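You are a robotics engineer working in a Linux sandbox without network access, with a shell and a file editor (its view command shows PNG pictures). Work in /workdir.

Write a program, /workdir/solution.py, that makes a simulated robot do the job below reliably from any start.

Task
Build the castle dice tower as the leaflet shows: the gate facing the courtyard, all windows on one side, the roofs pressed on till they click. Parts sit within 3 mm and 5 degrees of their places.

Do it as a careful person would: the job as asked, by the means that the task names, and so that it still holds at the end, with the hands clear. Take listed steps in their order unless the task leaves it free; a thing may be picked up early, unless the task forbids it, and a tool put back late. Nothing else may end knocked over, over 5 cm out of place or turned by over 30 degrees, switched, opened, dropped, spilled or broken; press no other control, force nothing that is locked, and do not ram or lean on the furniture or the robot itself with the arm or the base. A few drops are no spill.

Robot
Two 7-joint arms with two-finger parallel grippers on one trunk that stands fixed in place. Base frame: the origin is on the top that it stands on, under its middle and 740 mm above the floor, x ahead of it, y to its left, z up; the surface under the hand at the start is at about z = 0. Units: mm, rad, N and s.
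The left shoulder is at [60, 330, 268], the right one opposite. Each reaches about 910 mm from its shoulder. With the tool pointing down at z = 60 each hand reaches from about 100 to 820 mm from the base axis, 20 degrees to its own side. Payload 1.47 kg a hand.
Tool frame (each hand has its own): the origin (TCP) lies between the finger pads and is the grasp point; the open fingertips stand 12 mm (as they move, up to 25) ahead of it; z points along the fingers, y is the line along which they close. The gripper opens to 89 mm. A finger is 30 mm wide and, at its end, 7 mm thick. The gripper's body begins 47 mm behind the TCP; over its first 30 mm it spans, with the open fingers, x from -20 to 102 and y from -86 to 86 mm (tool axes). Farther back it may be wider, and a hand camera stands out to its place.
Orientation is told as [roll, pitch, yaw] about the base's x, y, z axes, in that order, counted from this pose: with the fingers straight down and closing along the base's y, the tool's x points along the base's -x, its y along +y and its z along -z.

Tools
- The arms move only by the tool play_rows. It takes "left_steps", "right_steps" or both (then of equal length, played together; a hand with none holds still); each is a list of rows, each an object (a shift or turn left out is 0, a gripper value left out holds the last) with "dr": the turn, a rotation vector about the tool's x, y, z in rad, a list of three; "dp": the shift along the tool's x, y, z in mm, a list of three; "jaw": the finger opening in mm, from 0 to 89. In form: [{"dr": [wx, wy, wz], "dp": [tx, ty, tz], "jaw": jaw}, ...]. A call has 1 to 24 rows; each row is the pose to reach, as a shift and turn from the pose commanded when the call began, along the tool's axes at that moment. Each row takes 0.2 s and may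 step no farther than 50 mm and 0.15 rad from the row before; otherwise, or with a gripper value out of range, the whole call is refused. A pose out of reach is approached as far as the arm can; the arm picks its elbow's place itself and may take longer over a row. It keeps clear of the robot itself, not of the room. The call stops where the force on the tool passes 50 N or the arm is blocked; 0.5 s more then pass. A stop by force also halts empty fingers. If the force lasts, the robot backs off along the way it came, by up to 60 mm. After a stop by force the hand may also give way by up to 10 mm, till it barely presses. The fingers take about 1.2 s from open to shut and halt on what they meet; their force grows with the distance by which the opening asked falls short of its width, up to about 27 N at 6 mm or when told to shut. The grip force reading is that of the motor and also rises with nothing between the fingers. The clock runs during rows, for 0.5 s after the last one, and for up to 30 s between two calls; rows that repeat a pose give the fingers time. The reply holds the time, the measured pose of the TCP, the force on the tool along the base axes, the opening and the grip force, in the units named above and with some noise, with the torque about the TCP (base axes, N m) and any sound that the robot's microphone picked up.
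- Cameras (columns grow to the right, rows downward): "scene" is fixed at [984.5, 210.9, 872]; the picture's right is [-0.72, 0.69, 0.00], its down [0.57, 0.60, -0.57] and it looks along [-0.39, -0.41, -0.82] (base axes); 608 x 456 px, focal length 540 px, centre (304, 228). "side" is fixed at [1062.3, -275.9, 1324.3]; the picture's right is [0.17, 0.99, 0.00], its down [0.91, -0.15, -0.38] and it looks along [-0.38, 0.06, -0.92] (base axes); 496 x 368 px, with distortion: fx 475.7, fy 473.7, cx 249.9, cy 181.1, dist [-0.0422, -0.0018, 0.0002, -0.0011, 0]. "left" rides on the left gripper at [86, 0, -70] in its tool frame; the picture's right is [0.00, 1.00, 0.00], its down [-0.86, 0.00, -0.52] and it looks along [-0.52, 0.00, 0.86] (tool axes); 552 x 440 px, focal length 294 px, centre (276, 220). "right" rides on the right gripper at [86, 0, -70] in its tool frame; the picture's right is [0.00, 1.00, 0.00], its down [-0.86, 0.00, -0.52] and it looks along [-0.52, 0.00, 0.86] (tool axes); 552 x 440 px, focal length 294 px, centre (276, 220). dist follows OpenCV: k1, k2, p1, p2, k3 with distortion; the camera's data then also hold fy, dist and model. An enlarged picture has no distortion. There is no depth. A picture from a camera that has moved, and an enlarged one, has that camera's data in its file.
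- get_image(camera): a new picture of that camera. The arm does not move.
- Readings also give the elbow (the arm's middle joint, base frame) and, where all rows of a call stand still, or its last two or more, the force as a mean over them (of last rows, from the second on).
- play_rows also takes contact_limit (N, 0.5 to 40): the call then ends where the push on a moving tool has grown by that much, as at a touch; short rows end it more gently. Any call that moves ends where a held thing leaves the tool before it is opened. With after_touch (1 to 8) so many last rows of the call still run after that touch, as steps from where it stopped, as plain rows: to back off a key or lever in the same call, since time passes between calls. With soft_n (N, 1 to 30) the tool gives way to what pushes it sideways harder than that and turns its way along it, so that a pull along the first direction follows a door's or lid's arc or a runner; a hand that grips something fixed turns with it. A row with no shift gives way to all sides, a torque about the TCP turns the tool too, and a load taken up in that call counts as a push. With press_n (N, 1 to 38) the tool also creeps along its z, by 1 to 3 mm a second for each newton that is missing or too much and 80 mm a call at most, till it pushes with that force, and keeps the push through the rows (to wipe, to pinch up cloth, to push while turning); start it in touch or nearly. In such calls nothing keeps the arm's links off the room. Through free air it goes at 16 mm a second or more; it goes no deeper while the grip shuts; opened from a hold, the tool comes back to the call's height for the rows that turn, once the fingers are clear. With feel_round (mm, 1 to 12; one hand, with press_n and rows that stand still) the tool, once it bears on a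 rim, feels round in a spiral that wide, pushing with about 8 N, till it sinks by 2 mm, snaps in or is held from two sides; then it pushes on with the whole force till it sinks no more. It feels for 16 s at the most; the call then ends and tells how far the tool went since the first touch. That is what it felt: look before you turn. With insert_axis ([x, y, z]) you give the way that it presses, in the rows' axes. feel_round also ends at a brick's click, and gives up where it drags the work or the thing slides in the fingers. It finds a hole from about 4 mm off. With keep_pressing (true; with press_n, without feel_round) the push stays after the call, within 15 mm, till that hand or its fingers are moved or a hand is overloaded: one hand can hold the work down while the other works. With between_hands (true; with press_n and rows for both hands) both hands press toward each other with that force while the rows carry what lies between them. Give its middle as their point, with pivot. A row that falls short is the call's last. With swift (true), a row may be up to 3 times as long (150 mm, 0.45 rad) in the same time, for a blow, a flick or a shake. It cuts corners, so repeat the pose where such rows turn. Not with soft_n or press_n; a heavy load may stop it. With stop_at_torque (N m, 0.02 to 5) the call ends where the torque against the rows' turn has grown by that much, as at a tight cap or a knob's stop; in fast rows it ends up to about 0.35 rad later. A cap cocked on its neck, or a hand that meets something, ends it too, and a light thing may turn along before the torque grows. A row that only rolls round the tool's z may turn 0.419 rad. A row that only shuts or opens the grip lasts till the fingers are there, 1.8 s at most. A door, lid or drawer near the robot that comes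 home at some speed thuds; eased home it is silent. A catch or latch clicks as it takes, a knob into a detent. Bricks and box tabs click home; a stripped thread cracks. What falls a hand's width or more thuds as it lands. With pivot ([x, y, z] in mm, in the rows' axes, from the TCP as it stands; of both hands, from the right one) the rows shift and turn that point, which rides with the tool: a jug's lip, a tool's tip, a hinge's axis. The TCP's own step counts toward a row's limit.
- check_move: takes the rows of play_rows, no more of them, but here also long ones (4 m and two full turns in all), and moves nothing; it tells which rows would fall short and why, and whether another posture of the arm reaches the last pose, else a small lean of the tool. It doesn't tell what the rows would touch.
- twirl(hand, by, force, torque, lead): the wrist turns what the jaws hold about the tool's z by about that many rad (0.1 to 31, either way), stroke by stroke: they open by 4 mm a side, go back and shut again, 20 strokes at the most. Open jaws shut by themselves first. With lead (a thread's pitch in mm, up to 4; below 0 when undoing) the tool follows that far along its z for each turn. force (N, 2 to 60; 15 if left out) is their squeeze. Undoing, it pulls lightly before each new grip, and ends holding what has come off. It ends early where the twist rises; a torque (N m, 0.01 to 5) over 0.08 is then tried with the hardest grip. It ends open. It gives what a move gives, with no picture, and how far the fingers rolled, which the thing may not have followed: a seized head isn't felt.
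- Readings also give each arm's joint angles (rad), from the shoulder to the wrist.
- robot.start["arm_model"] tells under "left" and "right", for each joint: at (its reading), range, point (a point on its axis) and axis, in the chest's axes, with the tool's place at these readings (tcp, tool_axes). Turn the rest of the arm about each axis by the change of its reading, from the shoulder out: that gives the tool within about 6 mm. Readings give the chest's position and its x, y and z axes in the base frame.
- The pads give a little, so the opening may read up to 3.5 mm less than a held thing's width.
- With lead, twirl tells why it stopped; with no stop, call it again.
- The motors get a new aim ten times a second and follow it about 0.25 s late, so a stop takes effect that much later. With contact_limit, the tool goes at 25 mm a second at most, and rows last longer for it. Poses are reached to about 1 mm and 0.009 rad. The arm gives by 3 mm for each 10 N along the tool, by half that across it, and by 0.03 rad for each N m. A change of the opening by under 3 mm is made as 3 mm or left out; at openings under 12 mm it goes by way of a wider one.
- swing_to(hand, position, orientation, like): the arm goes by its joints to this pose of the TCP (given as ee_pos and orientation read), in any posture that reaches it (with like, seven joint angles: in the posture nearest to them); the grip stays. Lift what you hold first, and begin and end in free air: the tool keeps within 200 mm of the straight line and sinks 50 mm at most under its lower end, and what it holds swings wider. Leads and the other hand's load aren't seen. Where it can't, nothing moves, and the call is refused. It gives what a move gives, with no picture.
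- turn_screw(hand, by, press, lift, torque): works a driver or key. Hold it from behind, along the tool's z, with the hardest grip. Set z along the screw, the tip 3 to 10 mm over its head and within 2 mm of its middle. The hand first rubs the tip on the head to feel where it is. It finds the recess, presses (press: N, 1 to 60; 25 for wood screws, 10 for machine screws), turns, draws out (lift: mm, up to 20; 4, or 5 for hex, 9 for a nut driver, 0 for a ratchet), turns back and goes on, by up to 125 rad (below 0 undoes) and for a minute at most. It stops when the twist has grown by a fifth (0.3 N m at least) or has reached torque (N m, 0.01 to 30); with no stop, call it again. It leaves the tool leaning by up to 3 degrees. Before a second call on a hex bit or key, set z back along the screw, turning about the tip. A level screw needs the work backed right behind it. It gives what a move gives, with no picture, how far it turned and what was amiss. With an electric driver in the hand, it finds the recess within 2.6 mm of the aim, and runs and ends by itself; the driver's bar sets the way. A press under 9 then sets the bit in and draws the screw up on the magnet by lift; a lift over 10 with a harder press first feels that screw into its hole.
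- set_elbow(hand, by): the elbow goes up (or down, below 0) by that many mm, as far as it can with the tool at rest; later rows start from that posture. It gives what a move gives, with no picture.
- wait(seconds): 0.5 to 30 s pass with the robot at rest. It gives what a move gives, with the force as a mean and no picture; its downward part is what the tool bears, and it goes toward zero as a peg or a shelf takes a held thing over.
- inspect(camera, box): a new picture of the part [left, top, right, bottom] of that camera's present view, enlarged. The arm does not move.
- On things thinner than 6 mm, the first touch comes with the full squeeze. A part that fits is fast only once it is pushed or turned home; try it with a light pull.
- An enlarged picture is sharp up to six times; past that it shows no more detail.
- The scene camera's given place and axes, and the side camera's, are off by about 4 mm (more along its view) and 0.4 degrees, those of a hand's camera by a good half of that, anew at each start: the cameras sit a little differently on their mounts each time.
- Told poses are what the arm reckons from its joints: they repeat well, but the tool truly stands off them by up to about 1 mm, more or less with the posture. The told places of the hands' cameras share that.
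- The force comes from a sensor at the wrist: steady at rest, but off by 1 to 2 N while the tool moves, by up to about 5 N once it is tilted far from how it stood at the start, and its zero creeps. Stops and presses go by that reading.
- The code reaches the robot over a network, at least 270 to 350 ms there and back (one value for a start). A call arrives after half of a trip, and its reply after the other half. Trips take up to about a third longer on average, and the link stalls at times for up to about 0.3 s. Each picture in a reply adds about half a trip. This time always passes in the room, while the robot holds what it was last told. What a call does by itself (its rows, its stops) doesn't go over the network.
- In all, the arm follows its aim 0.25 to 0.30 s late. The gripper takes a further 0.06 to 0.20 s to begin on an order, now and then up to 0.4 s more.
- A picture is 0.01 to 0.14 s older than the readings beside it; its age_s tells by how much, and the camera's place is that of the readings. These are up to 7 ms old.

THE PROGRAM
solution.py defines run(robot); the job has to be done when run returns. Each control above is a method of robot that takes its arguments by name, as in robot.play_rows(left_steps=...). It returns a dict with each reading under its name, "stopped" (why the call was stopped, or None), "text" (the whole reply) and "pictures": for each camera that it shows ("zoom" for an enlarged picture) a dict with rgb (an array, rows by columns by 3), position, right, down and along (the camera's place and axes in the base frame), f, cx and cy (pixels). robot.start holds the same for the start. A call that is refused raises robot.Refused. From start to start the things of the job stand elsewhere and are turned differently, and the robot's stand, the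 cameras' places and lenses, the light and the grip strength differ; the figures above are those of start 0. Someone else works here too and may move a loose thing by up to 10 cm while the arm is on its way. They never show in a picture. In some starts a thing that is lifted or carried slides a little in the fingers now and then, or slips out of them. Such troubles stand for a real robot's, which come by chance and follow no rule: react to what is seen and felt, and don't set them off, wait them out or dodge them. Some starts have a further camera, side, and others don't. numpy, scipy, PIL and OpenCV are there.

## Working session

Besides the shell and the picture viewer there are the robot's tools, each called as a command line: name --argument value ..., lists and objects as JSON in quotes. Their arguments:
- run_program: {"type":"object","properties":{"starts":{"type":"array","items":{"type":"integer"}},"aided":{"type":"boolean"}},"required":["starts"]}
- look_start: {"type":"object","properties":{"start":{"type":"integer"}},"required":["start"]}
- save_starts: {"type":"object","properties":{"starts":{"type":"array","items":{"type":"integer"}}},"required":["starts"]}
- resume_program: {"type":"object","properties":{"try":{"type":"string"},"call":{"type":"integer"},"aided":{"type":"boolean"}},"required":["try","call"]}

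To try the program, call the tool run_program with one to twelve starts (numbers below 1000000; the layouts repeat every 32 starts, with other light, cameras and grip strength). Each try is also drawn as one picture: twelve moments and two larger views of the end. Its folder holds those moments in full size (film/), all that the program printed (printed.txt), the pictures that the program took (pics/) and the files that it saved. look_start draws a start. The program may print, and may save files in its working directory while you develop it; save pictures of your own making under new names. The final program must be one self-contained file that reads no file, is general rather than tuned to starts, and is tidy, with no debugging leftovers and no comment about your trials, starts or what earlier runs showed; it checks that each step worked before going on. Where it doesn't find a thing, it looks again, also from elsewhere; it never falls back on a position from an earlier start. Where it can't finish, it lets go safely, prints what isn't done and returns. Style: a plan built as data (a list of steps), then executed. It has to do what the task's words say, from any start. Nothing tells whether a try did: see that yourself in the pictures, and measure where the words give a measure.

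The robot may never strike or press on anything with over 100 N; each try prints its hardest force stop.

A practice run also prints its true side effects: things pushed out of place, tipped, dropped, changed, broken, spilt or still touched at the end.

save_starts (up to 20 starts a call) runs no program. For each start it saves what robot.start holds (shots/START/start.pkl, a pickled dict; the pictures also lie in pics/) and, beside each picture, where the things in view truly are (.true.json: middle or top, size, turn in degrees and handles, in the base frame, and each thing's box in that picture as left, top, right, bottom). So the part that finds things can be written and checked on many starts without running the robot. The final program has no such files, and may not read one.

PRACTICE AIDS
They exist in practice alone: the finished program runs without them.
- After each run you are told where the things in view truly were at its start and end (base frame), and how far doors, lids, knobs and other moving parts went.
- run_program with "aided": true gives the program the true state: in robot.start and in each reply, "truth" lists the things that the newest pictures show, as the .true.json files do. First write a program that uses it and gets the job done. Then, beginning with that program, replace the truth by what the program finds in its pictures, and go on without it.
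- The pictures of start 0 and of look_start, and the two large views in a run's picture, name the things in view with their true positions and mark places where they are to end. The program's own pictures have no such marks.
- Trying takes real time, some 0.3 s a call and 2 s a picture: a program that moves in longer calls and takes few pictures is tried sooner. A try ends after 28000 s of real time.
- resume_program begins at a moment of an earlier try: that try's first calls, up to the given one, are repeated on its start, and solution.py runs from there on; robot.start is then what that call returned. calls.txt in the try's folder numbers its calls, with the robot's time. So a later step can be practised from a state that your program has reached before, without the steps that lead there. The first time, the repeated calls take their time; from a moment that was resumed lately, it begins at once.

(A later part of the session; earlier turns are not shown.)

run_program --starts '[224,225,228,230,231,235,238,240,243,247,249,252]'

```text
start 224: the program ran to its end; ended at 1086 s after 479 calls; force stops 0; side effects: none; picture: runs/047_start224/film.png
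truly, at the start (base frame, mm): castle courtyard middle [556.0, -203.0, 7.0], turned 81.0 degrees; grey gatehouse middle [491.0, -430.0, 34.0], turned 92.0 degrees; beige storey middle [614.0, -546.0, 28.0], turned 92.0 degrees; purple storey middle [611.0, -426.0, 28.0], turned 92.0 degrees; battlement crown middle [494.0, -550.0, 24.0], turned 92.0 degrees; long rampart middle [650.0, 50.0, 21.0], turned 90.0 degrees; long rampart middle [595.0, 50.0, 21.0], turned 90.0 degrees; short rampart middle [650.0, 170.0, 21.0], turned 180.0 degrees; corner pillar middle [465.0, 0.0, 26.0], turned 90.0 degrees; red pennant middle [465.0, 125.0, 30.0], turned 90.0 degrees; corner pillar middle [465.0, 55.0, 26.0], turned 90.0 degrees; yellow pennant middle [465.0, 190.0, 30.0], turned 90.0 degrees; blue turret roof middle [533.0, 5.0, 17.0], turned 90.0 degrees; blue turret roof middle [511.0, 48.0, 11.0], turned -99.0 degrees; blue turret roof middle [542.0, 94.0, 11.0], turned -59.0 degrees; blue turret roof middle [533.0, 170.0, 17.0], turned 90.0 degrees
truly, at the end (base frame, mm): castle courtyard middle [554.0, -237.0, 7.0], turned 74.0 degrees; grey gatehouse middle [537.0, -298.0, 38.0], turned 74.0 degrees; beige storey middle [537.0, -298.0, 86.0], turned 74.0 degrees; purple storey middle [537.0, -299.0, 128.0], turned 74.0 degrees; battlement crown middle [537.0, -299.0, 166.0], turned -15.0 degrees; long rampart middle [525.0, -209.0, 25.0], turned 74.0 degrees; long rampart middle [594.0, -228.0, 25.0], turned 74.0 degrees; short rampart middle [576.0, -158.0, 25.0], turned -106.0 degrees; corner pillar middle [541.0, -149.0, 30.0], turned 74.0 degrees; red pennant middle [613.0, -158.0, 64.0], turned 75.0 degrees; corner pillar middle [610.0, -168.0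, 30.0], turned -106.0 degrees; yellow pennant middle [544.0, -139.0, 64.0], turned 75.0 degrees; blue turret roof middle [564.0, -283.0, 193.0], turned 115.0 degrees; blue turret roof middle [510.0, -314.0, 193.0], turned -117.0 degrees; blue turret roof middle [522.0, -272.0, 193.0], turned 137.0 degrees; blue turret roof middle [552.0, -326.0, 193.0], turned -136.0 degrees
fetch: the roof is not where it was
check: a pillar has left its seat
The castle is built.

start 225: the program ran to its end; ended at 938 s after 450 calls; force stops 0; side effects: none; picture: runs/047_start225/film.png
truly, at the start (base frame, mm): castle courtyard middle [461.0, -43.0, 7.0], turned 71.0 degrees; grey gatehouse middle [591.0, -241.0, 34.0], turned 131.0 degrees; beige storey middle [760.0, -254.0, 28.0], turned 131.0 degrees; purple storey middle [682.0, -163.0, 28.0], turned 131.0 degrees; battlement crown middle [669.0, -332.0, 24.0], turned 131.0 degrees; long rampart middle [354.0, 206.0, 21.0], turned 130.0 degrees; long rampart middle [312.0, 171.0, 21.0], turned 130.0 degrees; short rampart middle [277.0, 298.0, 21.0], turned -140.0 degrees; corner pillar middle [245.0, 48.0, 26.0], turned 130.0 degrees; red pennant middle [164.0, 144.0, 30.0], turned 130.0 degrees; corner pillar middle [210.0, 90.0, 26.0], turned 130.0 degrees; yellow pennant middle [122.0, 194.0, 30.0], turned 130.0 degrees; blue turret roof middle [294.0, 96.0, 17.0], turned 130.0 degrees; blue turret roof middle [258.0, 138.0, 17.0], turned 130.0 degrees; blue turret roof middle [206.0, 173.0, 11.0], turned 69.0 degrees; blue turret roof middle [187.0, 222.0, 17.0], turned 130.0 degrees
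truly, at the end (base frame, mm): castle courtyard middle [462.0, -43.0, 7.0], turned 71.0 degrees; grey gatehouse middle [441.0, -103.0, 38.0], turned 71.0 degrees; beige storey middle [441.0, -103.0, 86.0], turned 71.0 degrees; purple storey middle [441.0, -103.0, 128.0], turned 71.0 degrees; battlement crown middle [441.0, -103.0, 166.0], turned 71.0 degrees; long rampart middle [434.0, -13.0, 25.0], turned 71.0 degrees; long rampart middle [502.0, -37.0, 25.0], turned 71.0 degrees; short rampart middle [488.0, 34.0, 25.0], turned -109.0 degrees; corner pillar middle [522.0, 22.0, 30.0], turned 71.0 degrees; red pennant middle [526.0, 32.0, 64.0], turned 71.0 degrees; corner pillar middle [454.0, 45.0, 30.0], turned 160.0 degrees; yellow pennant middle [457.0, 56.0, 64.0], turned 71.0 degrees; blue turret roof middle [469.0, -89.0, 193.0], turned 130.0 degrees; blue turret roof middle [427.0, -75.0, 193.0], turned 174.0 degrees; blue turret roof middle [454.0, -131.0, 193.0], turned -79.0 degrees; blue turret roof middle [413.0, -116.0, 193.0], turned 98.0 degrees
The castle is built.

start 228: the program ran to its end; ended at 1478 s after 607 calls; force stops 0; side effects: none; picture: runs/047_start228/film.png
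truly, at the start (base frame, mm): castle courtyard middle [587.0, -203.0, 7.0], turned -85.0 degrees; grey gatehouse middle [485.0, -433.0, 34.0], turned 90.0 degrees; beige storey middle [606.0, -552.0, 28.0], turned 90.0 degrees; purple storey middle [605.0, -432.0, 28.0], turned 90.0 degrees; battlement crown middle [486.0, -553.0, 24.0], turned 90.0 degrees; long rampart middle [650.0, 50.0, 21.0], turned 90.0 degrees; long rampart middle [595.0, 50.0, 21.0], turned 90.0 degrees; short rampart middle [650.0, 170.0, 21.0], turned 180.0 degrees; corner pillar middle [465.0, 0.0, 26.0], turned 90.0 degrees; red pennant middle [465.0, 126.0, 30.0], turned 90.0 degrees; corner pillar middle [465.0, 55.0, 26.0], turned 90.0 degrees; yellow pennant middle [465.0, 191.0, 30.0], turned 90.0 degrees; blue turret roof middle [533.0, 5.0, 17.0], turned 90.0 degrees; blue turret roof middle [529.0, 68.0, 11.0], turned -70.0 degrees; blue turret roof middle [604.0, 138.0, 11.0], turned 90.0 degrees; blue turret roof middle [533.0, 170.0, 17.0], turned 90.0 degrees
truly, at the end (base frame, mm): castle courtyard middle [587.0, -203.0, 7.0], turned -85.0 degrees; grey gatehouse middle [582.0, -139.0, 38.0], turned -86.0 degrees; beige storey middle [582.0, -139.0, 86.0], turned -86.0 degrees; purple storey middle [582.0, -138.0, 128.0], turned -86.0 degrees; battlement crown middle [582.0, -138.0, 166.0], turned -86.0 degrees; long rampart middle [553.0, -224.0, 25.0], turned 95.0 degrees; long rampart middle [624.0, -218.0, 25.0], turned -86.0 degrees; short rampart middle [593.0, -283.0, 25.0], turned -85.0 degrees; corner pillar middle [629.0, -280.0, 30.0], turned 94.0 degrees; red pennant middle [559.0, -297.0, 64.0], turned -84.0 degrees; corner pillar middle [557.0,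 -286.0, 30.0], turned -176.0 degrees; yellow pennant middle [630.0, -291.0, 64.0], turned -86.0 degrees; blue turret roof middle [602.0, -115.0, 193.0], turned -25.0 degrees; blue turret roof middle [562.0, -162.0, 193.0], turned -113.0 degrees; blue turret roof middle [606.0, -158.0, 193.0], turned 113.0 degrees; blue turret roof middle [559.0, -118.0, 193.0], turned -174.0 degrees
fetch: the short rampart slipped out of the fingers
fetch: the short rampart is not where it was
fetch: no grip suited the short rampart where it lay
The castle is built.

start 230: the program ran to its end; ended at 883 s after 406 calls; force stops 0; side effects: none; picture: runs/047_start230/film.png
truly, at the start (base frame, mm): castle courtyard middle [539.0, -176.0, 7.0], turned -140.0 degrees; grey gatehouse middle [495.0, -447.0, 34.0], turned 88.0 degrees; beige storey middle [610.0, -571.0, 28.0], turned 88.0 degrees; purple storey middle [614.0, -451.0, 28.0], turned 88.0 degrees; battlement crown middle [490.0, -567.0, 24.0], turned 88.0 degrees; long rampart middle [655.0, 72.0, 21.0], turned 93.0 degrees; long rampart middle [600.0, 69.0, 21.0], turned 93.0 degrees; short rampart middle [649.0, 192.0, 21.0], turned -177.0 degrees; corner pillar middle [472.0, 13.0, 26.0], turned 93.0 degrees; red pennant middle [466.0, 139.0, 30.0], turned 93.0 degrees; corner pillar middle [470.0, 68.0, 26.0], turned 93.0 degrees; yellow pennant middle [463.0, 203.0, 30.0], turned 93.0 degrees; blue turret roof middle [540.0, 21.0, 17.0], turned 93.0 degrees; blue turret roof middle [514.0, 94.0, 11.0], turned 150.0 degrees; blue turret roof middle [570.0, 114.0, 11.0], turned -46.0 degrees; blue turret roof middle [532.0, 186.0, 17.0], turned 93.0 degrees
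truly, at the end (base frame, mm): castle courtyard middle [539.0, -176.0, 7.0], turned -141.0 degrees; grey gatehouse middle [589.0, -135.0, 38.0], turned -141.0 degrees; beige storey middle [589.0, -135.0, 86.0], turned -141.0 degrees; purple storey middle [589.0, -135.0, 128.0], turned -141.0 degrees; battlement crown middle [589.0, -135.0, 166.0], turned -141.0 degrees; long rampart middle [547.0, -215.0, 25.0], turned -140.0 degrees; long rampart middle [501.0, -160.0, 25.0], turned 39.0 degrees; short rampart middle [477.0, -227.0, 25.0], turned -141.0 degrees; corner pillar middle [499.0, -255.0, 30.0], turned -51.0 degrees; red pennant middle [446.0, -207.0, 64.0], turned -140.0 degrees; corner pillar middle [454.0, -199.0, 30.0], turned 40.0 degrees; yellow pennant middle [490.0, -261.0, 64.0], turned -141.0 degrees; blue turret roof middle [620.0, -138.0, 193.0], turned -5.0 degrees; blue turret roof middle [586.0, -166.0, 193.0], turned -114.0 degrees; blue turret roof middle [592.0, -104.0, 193.0], turned 95.0 degrees; blue turret roof middle [558.0, -132.0, 193.0], turned 41.0 degrees
The castle is built.

start 231: the program ran to its end; ended at 959 s after 420 calls; force stops 0; side effects: none; picture: runs/047_start231/film.png
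truly, at the start (base frame, mm): castle courtyard middle [542.0, -180.0, 7.0], turned 35.0 degrees; grey gatehouse middle [495.0, -421.0, 34.0], turned 89.0 degrees; beige storey middle [613.0, -543.0, 28.0], turned 89.0 degrees; purple storey middle [615.0, -423.0, 28.0], turned 89.0 degrees; battlement crown middle [493.0, -541.0, 24.0], turned 89.0 degrees; long rampart middle [650.0, 50.0, 21.0], turned 90.0 degrees; long rampart middle [595.0, 50.0, 21.0], turned 90.0 degrees; short rampart middle [650.0, 170.0, 21.0], turned 180.0 degrees; corner pillar middle [465.0, 0.0, 26.0], turned 90.0 degrees; red pennant middle [465.0, 125.0, 30.0], turned 90.0 degrees; corner pillar middle [465.0, 55.0, 26.0], turned 90.0 degrees; yellow pennant middle [465.0, 190.0, 30.0], turned 90.0 degrees; blue turret roof middle [533.0, 5.0, 17.0], turned 90.0 degrees; blue turret roof middle [533.0, 60.0, 17.0], turned 90.0 degrees; blue turret roof middle [589.0, 131.0, 11.0], turned 39.0 degrees; blue turret roof middle [533.0, 170.0, 17.0], turned 90.0 degrees
truly, at the end (base frame, mm): castle courtyard middle [542.0, -180.0, 7.0], turned 35.0 degrees; grey gatehouse middle [490.0, -217.0, 38.0], turned 35.0 degrees; beige storey middle [491.0, -217.0, 86.0], turned 35.0 degrees; purple storey middle [491.0, -217.0, 128.0], turned 35.0 degrees; battlement crown middle [491.0, -217.0, 166.0], turned 35.0 degrees; long rampart middle [578.0, -199.0, 25.0], turned -145.0 degrees; long rampart middle [537.0, -140.0, 25.0], turned -145.0 degrees; short rampart middle [609.0, -134.0, 25.0], turned 36.0 degrees; corner pillar middle [629.0, -163.0, 30.0], turned 35.0 degrees; red pennant middle [638.0, -157.0, 64.0], turned 34.0 degrees; corner pillar middle [588.0, -104.0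, 30.0], turned 125.0 degrees; yellow pennant middle [597.0, -98.0, 64.0], turned 36.0 degrees; blue turret roof middle [460.0, -212.0, 193.0], turned 111.0 degrees; blue turret roof middle [485.0, -248.0, 193.0], turned 109.0 degrees; blue turret roof middle [496.0, -187.0, 193.0], turned 94.0 degrees; blue turret roof middle [521.0, -223.0, 193.0], turned -99.0 degrees
fetch: the fingers did not get hold of the crown
The castle is built.

start 235: the program ran to its end; ended at 1037 s after 464 calls; force stops 0; side effects: none; picture: runs/047_start235/film.png
truly, at the start (base frame, mm): castle courtyard middle [568.0, -177.0, 7.0], turned -110.0 degrees; grey gatehouse middle [498.0, -434.0, 34.0], turned 94.0 degrees; beige storey middle [626.0, -546.0, 28.0], turned 94.0 degrees; purple storey middle [618.0, -426.0, 28.0], turned 94.0 degrees; battlement crown middle [506.0, -554.0, 24.0], turned 94.0 degrees; long rampart middle [650.0, 50.0, 21.0], turned 90.0 degrees; long rampart middle [595.0, 50.0, 21.0], turned 90.0 degrees; short rampart middle [650.0, 170.0, 21.0], turned 180.0 degrees; corner pillar middle [465.0, 0.0, 26.0], turned 90.0 degrees; red pennant middle [465.0, 125.0, 30.0], turned 90.0 degrees; corner pillar middle [465.0, 55.0, 26.0], turned 90.0 degrees; yellow pennant middle [465.0, 190.0, 30.0], turned 90.0 degrees; blue turret roof middle [533.0, 5.0, 17.0], turned 90.0 degrees; blue turret roof middle [573.0, 87.0, 11.0], turned 9.0 degrees; blue turret roof middle [581.0, 137.0, 11.0], turned -38.0 degrees; blue turret roof middle [533.0, 170.0, 17.0], turned 90.0 degrees
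truly, at the end (base frame, mm): castle courtyard middle [568.0, -177.0, 7.0], turned -110.0 degrees; grey gatehouse middle [590.0, -116.0, 38.0], turned -109.0 degrees; beige storey middle [590.0, -116.0, 86.0], turned -110.0 degrees; purple storey middle [590.0, -116.0, 128.0], turned -110.0 degrees; battlement crown middle [590.0, -116.0, 166.0], turned 160.0 degrees; long rampart middle [528.0, -183.0, 25.0], turned 70.0 degrees; long rampart middle [596.0, -207.0, 25.0], turned 70.0 degrees; short rampart middle [542.0, -253.0, 25.0], turned 70.0 degrees; corner pillar middle [507.0, -241.0, 30.0], turned 71.0 degrees; red pennant middle [504.0, -251.0, 64.0], turned -109.0 degrees; corner pillar middle [576.0, -265.0, 30.0], turned 70.0 degrees; yellow pennant middle [572.0, -275.0, 64.0], turned -109.0 degrees; blue turret roof middle [603.0, -144.0, 193.0], turned 146.0 degrees; blue turret roof middle [562.0, -129.0, 193.0], turned -136.0 degrees; blue turret roof middle [577.0, -88.0, 193.0], turned 98.0 degrees; blue turret roof middle [618.0, -103.0, 193.0], turned 146.0 degrees
fetch: the short rampart slipped out of the fingers
fetch: the crown is not where it was
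The castle is built.

start 238: the program ran to its end; ended at 1005 s after 460 calls; force stops 0; side effects: none; picture: runs/047_start238/film.png
truly, at the start (base frame, mm): castle courtyard middle [444.0, -90.0, 7.0], turned 51.0 degrees; grey gatehouse middle [565.0, -225.0, 34.0], turned 135.0 degrees; beige storey middle [735.0, -224.0, 28.0], turned 135.0 degrees; purple storey middle [650.0, -140.0, 28.0], turned 135.0 degrees; battlement crown middle [650.0, -309.0, 24.0], turned 135.0 degrees; long rampart middle [354.0, 212.0, 21.0], turned 135.0 degrees; long rampart middle [315.0, 173.0, 21.0], turned 135.0 degrees; short rampart middle [269.0, 297.0, 21.0], turned -135.0 degrees; corner pillar middle [258.0, 46.0, 26.0], turned 135.0 degrees; red pennant middle [169.0, 135.0, 30.0], turned 135.0 degrees; corner pillar middle [219.0, 85.0, 26.0], turned 135.0 degrees; yellow pennant middle [123.0, 181.0, 30.0], turned 135.0 degrees; blue turret roof middle [303.0, 98.0, 17.0], turned 135.0 degrees; blue turret roof middle [285.0, 156.0, 11.0], turned -45.0 degrees; blue turret roof middle [221.0, 145.0, 11.0], turned -153.0 degrees; blue turret roof middle [186.0, 214.0, 17.0], turned 135.0 degrees
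truly, at the end (base frame, mm): castle courtyard middle [444.0, -90.0, 7.0], turned 51.0 degrees; grey gatehouse middle [404.0, -139.0, 38.0], turned 51.0 degrees; beige storey middle [404.0, -139.0, 86.0], turned 51.0 degrees; purple storey middle [404.0, -139.0, 128.0], turned 51.0 degrees; battlement crown middle [404.0, -139.0, 166.0], turned -129.0 degrees; long rampart middle [484.0, -98.0, 25.0], turned 51.0 degrees; long rampart middle [429.0, -52.0, 25.0], turned 51.0 degrees; short rampart middle [495.0, -27.0, 25.0], turned -129.0 degrees; corner pillar middle [524.0, -50.0, 30.0], turned 141.0 degrees; red pennant middle [531.0, -42.0, 64.0], turned 52.0 degrees; corner pillar middle [468.0, -4.0, 30.0], turned 51.0 degrees; yellow pennant middle [474.0, 4.0, 64.0], turned 51.0 degrees; blue turret roof middle [373.0, -142.0, 193.0], turned 111.0 degrees; blue turret roof middle [401.0, -108.0, 193.0], turned 110.0 degrees; blue turret roof middle [407.0, -170.0, 193.0], turned -88.0 degrees; blue turret roof middle [435.0, -136.0, 193.0], turned -9.0 degrees
fetch: the pillar slipped out of the fingers
take_bearings: the right arm was stopped: stopped (right hand): the held thing left the tool; the commanded pose is now the measured one
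fetch: the fingers did not get hold of the roof
The castle is built.

start 240: the program ran to its end; ended at 872 s after 411 calls; force stops 0; side effects: none; picture: runs/047_start240/film.png
truly, at the start (base frame, mm): castle courtyard middle [546.0, -180.0, 7.0], turned -178.0 degrees; grey gatehouse middle [490.0, -441.0, 34.0], turned 98.0 degrees; beige storey middle [625.0, -544.0, 28.0], turned 98.0 degrees; purple storey middle [609.0, -425.0, 28.0], turned 98.0 degrees; battlement crown middle [506.0, -560.0, 24.0], turned 98.0 degrees; long rampart middle [650.0, 50.0, 21.0], turned 90.0 degrees; long rampart middle [595.0, 50.0, 21.0], turned 90.0 degrees; short rampart middle [650.0, 170.0, 21.0], turned 180.0 degrees; corner pillar middle [465.0, 0.0, 26.0], turned 90.0 degrees; red pennant middle [465.0, 126.0, 30.0], turned 90.0 degrees; corner pillar middle [465.0, 55.0, 26.0], turned 90.0 degrees; yellow pennant middle [465.0, 191.0, 30.0], turned 90.0 degrees; blue turret roof middle [533.0, 5.0, 17.0], turned 90.0 degrees; blue turret roof middle [502.0, 69.0, 11.0], turned 150.0 degrees; blue turret roof middle [560.0, 56.0, 11.0], turned -13.0 degrees; blue turret roof middle [533.0, 170.0, 17.0], turned 90.0 degrees
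truly, at the end (base frame, mm): castle courtyard middle [546.0, -181.0, 7.0], turned -177.0 degrees; grey gatehouse middle [611.0, -178.0, 38.0], turned -178.0 degrees; beige storey middle [611.0, -178.0, 86.0], turned -178.0 degrees; purple storey middle [611.0, -178.0, 128.0], turned -178.0 degrees; battlement crown middle [611.0, -178.0, 166.0], turned -88.0 degrees; long rampart middle [530.0, -217.0, 25.0], turned -177.0 degrees; long rampart middle [526.0, -146.0, 25.0], turned -177.0 degrees; short rampart middle [466.0, -185.0, 25.0], turned -178.0 degrees; corner pillar middle [467.0, -220.0, 30.0], turned -177.0 degrees; red pennant middle [453.0, -149.0, 64.0], turned -178.0 degrees; corner pillar middle [464.0, -148.0, 30.0], turned 93.0 degrees; yellow pennant middle [456.0, -221.0, 64.0], turned -177.0 degrees; blue turret roof middle [634.0, -199.0, 193.0], turned 47.0 degrees; blue turret roof middle [588.0, -156.0, 193.0], turned 122.0 degrees; blue turret roof middle [590.0, -200.0, 193.0], turned -117.0 degrees; blue turret roof middle [632.0, -155.0, 193.0], turned 47.0 degrees
The castle is built.

start 243: the program ran to its end; ended at 1033 s after 485 calls; force stops 0; side effects: none; picture: runs/047_start243/film.png
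truly, at the start (base frame, mm): castle courtyard middle [470.0, 9.0, 7.0], turned -135.0 degrees; grey gatehouse middle [554.0, -223.0, 34.0], turned 136.0 degrees; beige storey middle [723.0, -220.0, 28.0], turned 136.0 degrees; purple storey middle [637.0, -137.0, 28.0], turned 136.0 degrees; battlement crown middle [640.0, -306.0, 24.0], turned 136.0 degrees; long rampart middle [354.0, 212.0, 21.0], turned 135.0 degrees; long rampart middle [315.0, 173.0, 21.0], turned 135.0 degrees; short rampart middle [269.0, 297.0, 21.0], turned -135.0 degrees; corner pillar middle [258.0, 46.0, 26.0], turned 135.0 degrees; red pennant middle [169.0, 135.0, 30.0], turned 135.0 degrees; corner pillar middle [219.0, 85.0, 26.0], turned 135.0 degrees; yellow pennant middle [123.0, 181.0, 30.0], turned 135.0 degrees; blue turret roof middle [303.0, 98.0, 17.0], turned 135.0 degrees; blue turret roof middle [292.0, 153.0, 11.0], turned 146.0 degrees; blue turret roof middle [248.0, 172.0, 11.0], turned -118.0 degrees; blue turret roof middle [186.0, 214.0, 17.0], turned 135.0 degrees
truly, at the end (base frame, mm): castle courtyard middle [470.0, 9.0, 7.0], turned -135.0 degrees; grey gatehouse middle [516.0, 54.0, 38.0], turned -135.0 degrees; beige storey middle [516.0, 54.0, 86.0], turned -135.0 degrees; purple storey middle [517.0, 54.0, 128.0], turned -135.0 degrees; battlement crown middle [516.0, 54.0, 166.0], turned -135.0 degrees; long rampart middle [431.0, 21.0, 25.0], turned 45.0 degrees; long rampart middle [482.0, -29.0, 25.0], turned -135.0 degrees; short rampart middle [413.0, -48.0, 25.0], turned -135.0 degrees; corner pillar middle [439.0, -73.0, 30.0], turned 135.0 degrees; red pennant middle [380.0, -30.0, 64.0], turned -135.0 degrees; corner pillar middle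 [388.0, -23.0, 30.0], turned 135.0 degrees; yellow pennant middle [431.0, -81.0, 64.0], turned -135.0 degrees; blue turret roof middle [516.0, 23.0, 193.0], turned 106.0 degrees; blue turret roof middle [485.0, 54.0, 193.0], turned -164.0 degrees; blue turret roof middle [516.0, 85.0, 193.0], turned 105.0 degrees; blue turret roof middle [547.0, 54.0, 193.0], turned -117.0 degrees
fetch: the purple storey is not where it was
The castle is built.

start 247: the program ran to its end; ended at 888 s after 402 calls; force stops 0; side effects: none; picture: runs/047_start247/film.png
truly, at the start (base frame, mm): castle courtyard middle [555.0, -177.0, 7.0], turned -166.0 degrees; grey gatehouse middle [489.0, -446.0, 34.0], turned 96.0 degrees; beige storey middle [622.0, -552.0, 28.0], turned 96.0 degrees; purple storey middle [609.0, -432.0, 28.0], turned 96.0 degrees; battlement crown middle [503.0, -565.0, 24.0], turned 96.0 degrees; long rampart middle [642.0, 52.0, 21.0], turned 90.0 degrees; long rampart middle [587.0, 52.0, 21.0], turned 90.0 degrees; short rampart middle [642.0, 172.0, 21.0], turned 180.0 degrees; corner pillar middle [457.0, 2.0, 26.0], turned 90.0 degrees; red pennant middle [457.0, 128.0, 30.0], turned 90.0 degrees; corner pillar middle [457.0, 57.0, 26.0], turned 90.0 degrees; yellow pennant middle [457.0, 193.0, 30.0], turned 90.0 degrees; blue turret roof middle [525.0, 7.0, 17.0], turned 90.0 degrees; blue turret roof middle [544.0, 90.0, 11.0], turned -101.0 degrees; blue turret roof middle [578.0, 131.0, 11.0], turned -144.0 degrees; blue turret roof middle [525.0, 172.0, 17.0], turned 90.0 degrees
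truly, at the end (base frame, mm): castle courtyard middle [555.0, -177.0, 7.0], turned -166.0 degrees; grey gatehouse middle [617.0, -162.0, 38.0], turned -166.0 degrees; beige storey middle [618.0, -162.0, 86.0], turned -166.0 degrees; purple storey middle [618.0, -162.0, 128.0], turned -166.0 degrees; battlement crown middle [618.0, -162.0, 166.0], turned 103.0 degrees; long rampart middle [545.0, -216.0, 25.0], turned -166.0 degrees; long rampart middle [527.0, -147.0, 25.0], turned -166.0 degrees; short rampart middle [476.0, -196.0, 25.0], turned -166.0 degrees; corner pillar middle [468.0, -161.0, 30.0], turned -166.0 degrees; red pennant middle [458.0, -164.0, 64.0], turned -165.0 degrees; corner pillar middle [484.0, -231.0, 30.0], turned 14.0 degrees; yellow pennant middle [474.0, -233.0, 64.0], turned -167.0 degrees; blue turret roof middle [634.0, -136.0, 193.0], turned -31.0 degrees; blue turret roof middle [602.0, -189.0, 193.0], turned -101.0 degrees; blue turret roof middle [591.0, -146.0, 193.0], turned 147.0 degrees; blue turret roof middle [644.0, -178.0, 193.0], turned 75.0 degrees
The castle is built.

start 249: the program ran to its end; ended at 983 s after 445 calls; force stops 0; side effects: none; picture: runs/047_start249/film.png
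truly, at the start (base frame, mm): castle courtyard middle [472.0, 5.0, 7.0], turned 5.0 degrees; grey gatehouse middle [586.0, -239.0, 34.0], turned 133.0 degrees; beige storey middle [755.0, -244.0, 28.0], turned 133.0 degrees; purple storey middle [672.0, -156.0, 28.0], turned 134.0 degrees; battlement crown middle [668.0, -326.0, 24.0], turned 134.0 degrees; long rampart middle [357.0, 215.0, 21.0], turned 133.0 degrees; long rampart middle [316.0, 178.0, 21.0], turned 133.0 degrees; short rampart middle [276.0, 304.0, 21.0], turned -137.0 degrees; corner pillar middle [254.0, 53.0, 26.0], turned 133.0 degrees; red pennant middle [169.0, 146.0, 30.0], turned 132.0 degrees; corner pillar middle [217.0, 94.0, 26.0], turned 133.0 degrees; yellow pennant middle [125.0, 194.0, 30.0], turned 132.0 degrees; blue turret roof middle [301.0, 103.0, 17.0], turned 133.0 degrees; blue turret roof middle [225.0, 170.0, 11.0], turned 2.0 degrees; blue turret roof middle [265.0, 225.0, 11.0], turned -36.0 degrees; blue turret roof middle [189.0, 224.0, 17.0], turned 133.0 degrees
truly, at the end (base frame, mm): castle courtyard middle [472.0, 6.0, 7.0], turned 5.0 degrees; grey gatehouse middle [409.0, 0.0, 38.0], turned 5.0 degrees; beige storey middle [409.0, 0.0, 86.0], turned 5.0 degrees; purple storey middle [410.0, 0.0, 128.0], turned 5.0 degrees; battlement crown middle [410.0, 0.0, 166.0], turned -175.0 degrees; long rampart middle [495.0, -29.0, 25.0], turned -175.0 degrees; long rampart middle [489.0, 43.0, 25.0], turned -175.0 degrees; short rampart middle [553.0, 12.0, 25.0], turned -175.0 degrees; corner pillar middle [550.0, 48.0, 30.0], turned 95.0 degrees; red pennant middle [567.0, -22.0, 64.0], turned 4.0 degrees; corner pillar middle [556.0, -23.0, 30.0], turned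 -174.0 degrees; yellow pennant middle [560.0, 49.0, 64.0], turned 5.0 degrees; blue turret roof middle [386.0, 20.0, 193.0], turned -175.0 degrees; blue turret roof middle [430.0, 24.0, 193.0], turned 59.0 degrees; blue turret roof middle [434.0, -20.0, 193.0], turned -27.0 degrees; blue turret roof middle [390.0, -24.0, 193.0], turned -177.0 degrees
The castle is built.

start 252: the program ran to its end; ended at 971 s after 434 calls; force stops 0; side effects: none; picture: runs/047_start252/film.png
truly, at the start (base frame, mm): castle courtyard middle [463.0, -55.0, 7.0], turned -143.0 degrees; grey gatehouse middle [554.0, -224.0, 34.0], turned 136.0 degrees; beige storey middle [724.0, -220.0, 28.0], turned 136.0 degrees; purple storey middle [637.0, -137.0, 28.0], turned 136.0 degrees; battlement crown middle [641.0, -307.0, 24.0], turned 136.0 degrees; long rampart middle [354.0, 212.0, 21.0], turned 135.0 degrees; long rampart middle [315.0, 173.0, 21.0], turned 135.0 degrees; short rampart middle [269.0, 297.0, 21.0], turned -135.0 degrees; corner pillar middle [258.0, 46.0, 26.0], turned 135.0 degrees; red pennant middle [169.0, 135.0, 30.0], turned 135.0 degrees; corner pillar middle [219.0, 85.0, 26.0], turned 135.0 degrees; yellow pennant middle [123.0, 181.0, 30.0], turned 135.0 degrees; blue turret roof middle [303.0, 98.0, 17.0], turned 135.0 degrees; blue turret roof middle [251.0, 115.0, 11.0], turned -45.0 degrees; blue turret roof middle [253.0, 240.0, 11.0], turned 46.0 degrees; blue turret roof middle [186.0, 214.0, 17.0], turned 135.0 degrees
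truly, at the end (base frame, mm): castle courtyard middle [463.0, -55.0, 7.0], turned -143.0 degrees; grey gatehouse middle [514.0, -16.0, 38.0], turned -143.0 degrees; beige storey middle [514.0, -16.0, 86.0], turned -143.0 degrees; purple storey middle [514.0, -16.0, 128.0], turned -143.0 degrees; battlement crown middle [514.0, -16.0, 166.0], turned -143.0 degrees; long rampart middle [426.0, -38.0, 25.0], turned -143.0 degrees; long rampart middle [469.0, -95.0, 25.0], turned 37.0 degrees; short rampart middle [398.0, -103.0, 25.0], turned -143.0 degrees; corner pillar middle [377.0, -74.0, 30.0], turned 127.0 degrees; red pennant middle [368.0, -81.0, 64.0], turned -143.0 degrees; corner pillar middle [420.0, -132.0, 30.0], turned -53.0 degrees; yellow pennant middle [411.0, -138.0, 64.0], turned -143.0 degrees; blue turret roof middle [545.0, -20.0, 193.0], turned 7.0 degrees; blue turret roof middle [510.0, -47.0, 193.0], turned -85.0 degrees; blue turret roof middle [519.0, 15.0, 193.0], turned 66.0 degrees; blue turret roof middle [484.0, -12.0, 193.0], turned 85.0 degrees
The castle is built.
```

```bash
cd /workdir; ls runs/047_start224 runs/047_start224/film; ls dev; ls runs/047_start224/pics | wc -l; grep -l "truly" runs/047_start224/* 2>/dev/null
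```

```text
runs/047_start224:
calls.txt
film
film.png
pics
printed.txt
solution.py

runs/047_start224/film:
00_0s.png
01_44s.png
02_83s.png
03_140s.png
04_180s.png
05_256s.png
06_322s.png
07_448s.png
08_560s.png
09_807s.png
10_947s.png
11_1086s.png
base.py
big.py
calib.py
dims.py
drop.py
geom.py
hook.py
kin.py
load.py
mk.sh
multi.py
offline.py
ortho.py
pics.py
redrop.py
resume.py
show.py
sub.py
sum.py
views.py
194
```

View /workdir/runs/047_start224/film.png

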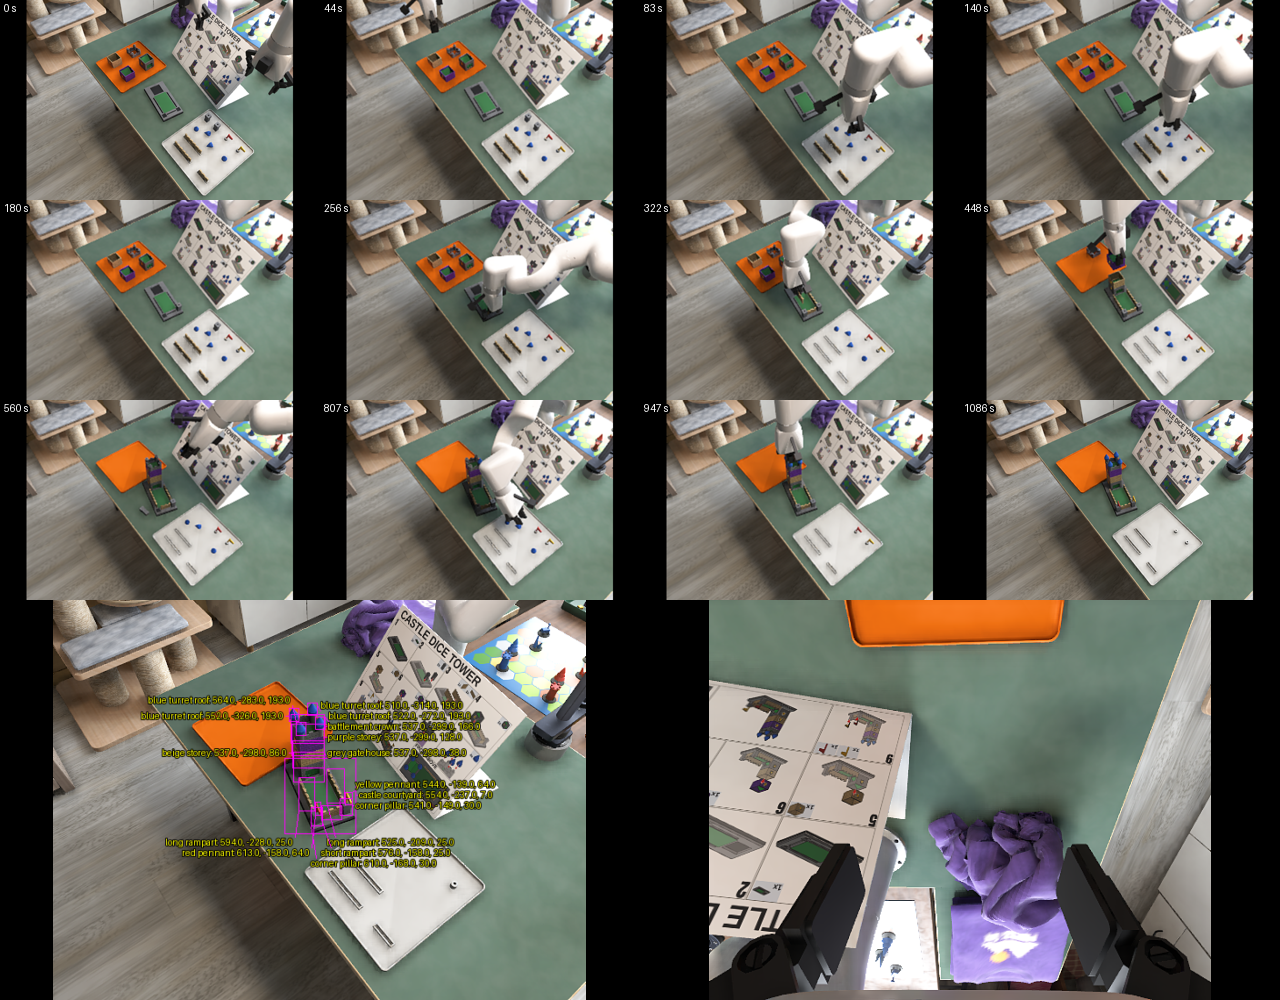

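```bash
cd /workdir && cmp solution.py tmp/final_047.py && echo same && ls runs | tail -15 && ls runs/047_start224 runs/047_start224/film && cat runs/047_start224/printed.txt
```

```text
same
044_start14
045_start31
046_start21
047_start224
047_start225
047_start228
047_start230
047_start231
047_start235
047_start238
047_start240
047_start243
047_start247
047_start249
047_start252
runs/047_start224:
calls.txt
film
film.png
pics
printed.txt
solution.py

runs/047_start224/film:
00_0s.png
01_44s.png
02_83s.png
03_140s.png
04_180s.png
05_256s.png
06_322s.png
07_448s.png
08_560s.png
09_807s.png
10_947s.png
11_1086s.png
fetch: the roof is not where it was
check: a pillar has left its seat
The castle is built.
```

```bash
cd /workdir && wc -l runs/047_start224/calls.txt && awk 'NR>=1' runs/047_start224/calls.txt | cut -c1-150 | sed -n 1,400p | awk '{print}' | tail -260
```

```text
477 runs/047_start224/calls.txt
141 358.3 s inspect
142 360.2 s play_rows
143 363.8 s play_rows
144 365.4 s play_rows
145 367.2 s play_rows
146 369.7 s swing_to
147 371.1 s wait
148 371.4 s inspect
149 375.3 s play_rows
150 377.3 s play_rows
151 380.4 s play_rows
152 382.5 s play_rows
153 384.7 s play_rows
154 387.7 s play_rows
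155 389.4 s play_rows
156 391.2 s play_rows
157 392.6 s wait
158 393.0 s inspect
159 395.6 s swing_to
160 396.9 s wait
161 397.4 s inspect
162 399.4 s play_rows
163 402.9 s play_rows
164 405.0 s play_rows
165 406.8 s play_rows
166 409.5 s swing_to
167 410.9 s wait
168 411.3 s inspect
169 415.1 s play_rows
170 417.1 s play_rows
171 419.6 s play_rows
172 421.8 s play_rows
173 424.7 s play_rows
174 426.1 s play_rows
175 427.8 s play_rows
176 429.2 s wait
177 429.6 s inspect
178 432.7 s swing_to
179 435.1 s play_rows
180 436.5 s wait
181 436.9 s inspect
182 438.9 s play_rows
183 442.2 s play_rows
184 444.8 s play_rows
185 446.6 s play_rows
186 448.4 s swing_to
187 450.0 s play_rows
188 451.4 s wait
189 451.8 s inspect
190 454.9 s play_rows
191 456.8 s play_rows
192 459.8 s play_rows
193 461.9 s play_rows
194 464.1 s play_rows
195 467.0 s play_rows
196 468.5 s play_rows
197 470.3 s play_rows
198 471.7 s wait
199 472.0 s inspect
200 473.9 s play_rows
201 476.1 s swing_to
202 477.4 s wait
203 477.8 s inspect
204 482.9 s play_rows
205 486.2 s play_rows
206 488.6 s play_rows
207 490.4 s play_rows
208 494.1 s swing_to
209 495.5 s wait
210 495.9 s inspect
211 501.4 s play_rows
212 503.4 s play_rows
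213 505.0 s play_rows
214 507.9 s play_rows
215 510.1 s play_rows
216 512.2 s play_rows
217 515.2 s play_rows
218 517.1 s play_rows
219 518.9 s play_rows
220 520.3 s wait
221 520.8 s inspect
222 529.4 s swing_to
223 532.4 s swing_to
224 533.8 s wait
225 534.1 s inspect
226 537.4 s play_rows
227 541.0 s play_rows
228 542.8 s play_rows
229 544.5 s play_rows
230 548.5 s swing_to
231 550.3 s play_rows
232 552.9 s play_rows
233 554.4 s wait
234 554.8 s inspect
235 556.8 s play_rows
236 560.0 s swing_to
237 561.8 s play_rows
238 563.2 s wait
239 563.6 s inspect
240 564.2 s inspect
241 568.2 s inspect
242 580.6 s swing_to
243 583.2 s play_rows
244 584.6 s wait
245 585.0 s inspect
246 587.4 s play_rows
247 588.8 s wait
248 589.3 s inspect
249 591.4 s play_rows
250 592.9 s play_rows
251 594.4 s play_rows
252 597.6 s play_rows
253 599.4 s play_rows
254 601.0 s play_rows
255 602.3 s wait
256 602.8 s inspect
257 604.8 s play_rows
258 608.0 s play_rows
259 609.7 s play_rows
260 611.2 s play_rows
261 612.6 s wait
262 613.0 s inspect
263 615.0 s play_rows
264 616.5 s play_rows
265 618.1 s play_rows
266 622.4 s play_rows
267 624.1 s play_rows
268 625.9 s play_rows
269 627.3 s wait
270 627.7 s inspect
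271 637.7 s play_rows
272 640.4 s swing_to
273 643.2 s swing_to
274 646.1 s swing_to
275 647.5 s wait
276 648.0 s inspect
277 651.9 s swing_to
278 653.8 s play_rows
279 655.2 s wait
280 655.6 s inspect
281 656.2 s inspect
282 656.9 s inspect
283 657.6 s inspect
284 658.3 s inspect
285 661.8 s inspect
286 665.5 s inspect
287 667.6 s inspect
288 678.1 s swing_to
289 679.4 s wait
290 679.8 s inspect
291 680.6 s inspect
292 682.8 s swing_to
293 684.1 s wait
294 684.6 s inspect
295 715.4 s play_rows
296 717.5 s swing_to
297 719.0 s wait
298 719.4 s inspect
299 723.7 s play_rows
300 727.2 s play_rows
301 728.9 s play_rows
302 730.6 s play_rows
303 734.3 s swing_to
304 737.5 s swing_to
305 738.9 s wait
306 739.3 s inspect
307 743.5 s play_rows
308 747.9 s play_rows
309 749.5 s play_rows
310 751.2 s play_rows
311 757.0 s swing_to
312 758.8 s play_rows
313 760.1 s wait
314 760.5 s inspect
315 764.4 s play_rows
316 768.1 s play_rows
317 769.6 s play_rows
318 771.5 s play_rows
319 774.0 s swing_to
320 775.4 s wait
321 775.9 s inspect
322 780.5 s play_rows
323 782.4 s play_rows
324 785.4 s play_rows
325 787.6 s play_rows
326 790.6 s play_rows
327 792.5 s play_rows
328 794.3 s play_rows
329 795.7 s wait
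330 796.1 s inspect
331 807.0 s swing_to
332 808.4 s wait
333 808.8 s inspect
334 810.7 s play_rows
335 814.2 s play_rows
336 815.7 s play_rows
337 817.5 s play_rows
338 819.5 s play_rows
339 822.9 s swing_to
340 825.7 s swing_to
341 827.4 s play_rows
342 829.9 s play_rows
343 831.3 s wait
344 831.8 s inspect
345 834.9 s play_rows
346 836.4 s wait
347 836.8 s inspect
348 839.5 s play_rows
349 841.0 s play_rows
350 842.5 s play_rows
351 846.2 s play_rows
352 847.7 s play_rows
353 849.4 s play_rows
354 850.9 s wait
355 851.3 s inspect
356 854.0 s play_rows
357 856.9 s swing_to
358 858.9 s play_rows
359 860.3 s wait
360 860.7 s inspect
361 863.9 s play_rows
362 867.5 s play_rows
363 869.3 s play_rows
364 871.0 s play_rows
365 873.3 s swing_to
366 876.0 s play_rows
367 877.4 s wait
368 877.8 s inspect
369 880.8 s play_rows
370 882.1 s wait
371 882.6 s inspect
372 885.2 s play_rows
373 889.4 s play_rows
374 890.8 s play_rows
375 892.5 s play_rows
376 893.8 s wait
377 894.2 s inspect
378 897.9 s swing_to
379 899.3 s wait
380 899.7 s inspect
381 902.5 s play_rows
382 906.1 s play_rows
383 907.8 s play_rows
384 909.6 s play_rows
385 914.2 s swing_to
386 915.9 s play_rows
387 918.4 s play_rows
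388 919.8 s wait
389 920.1 s inspect
390 923.3 s play_rows
391 924.7 s wait
392 925.1 s inspect
393 927.8 s play_rows
394 929.3 s play_rows
395 930.9 s play_rows
396 935.0 s play_rows
397 936.5 s play_rows
398 938.3 s play_rows
399 939.6 s wait
400 940.0 s inspect
```

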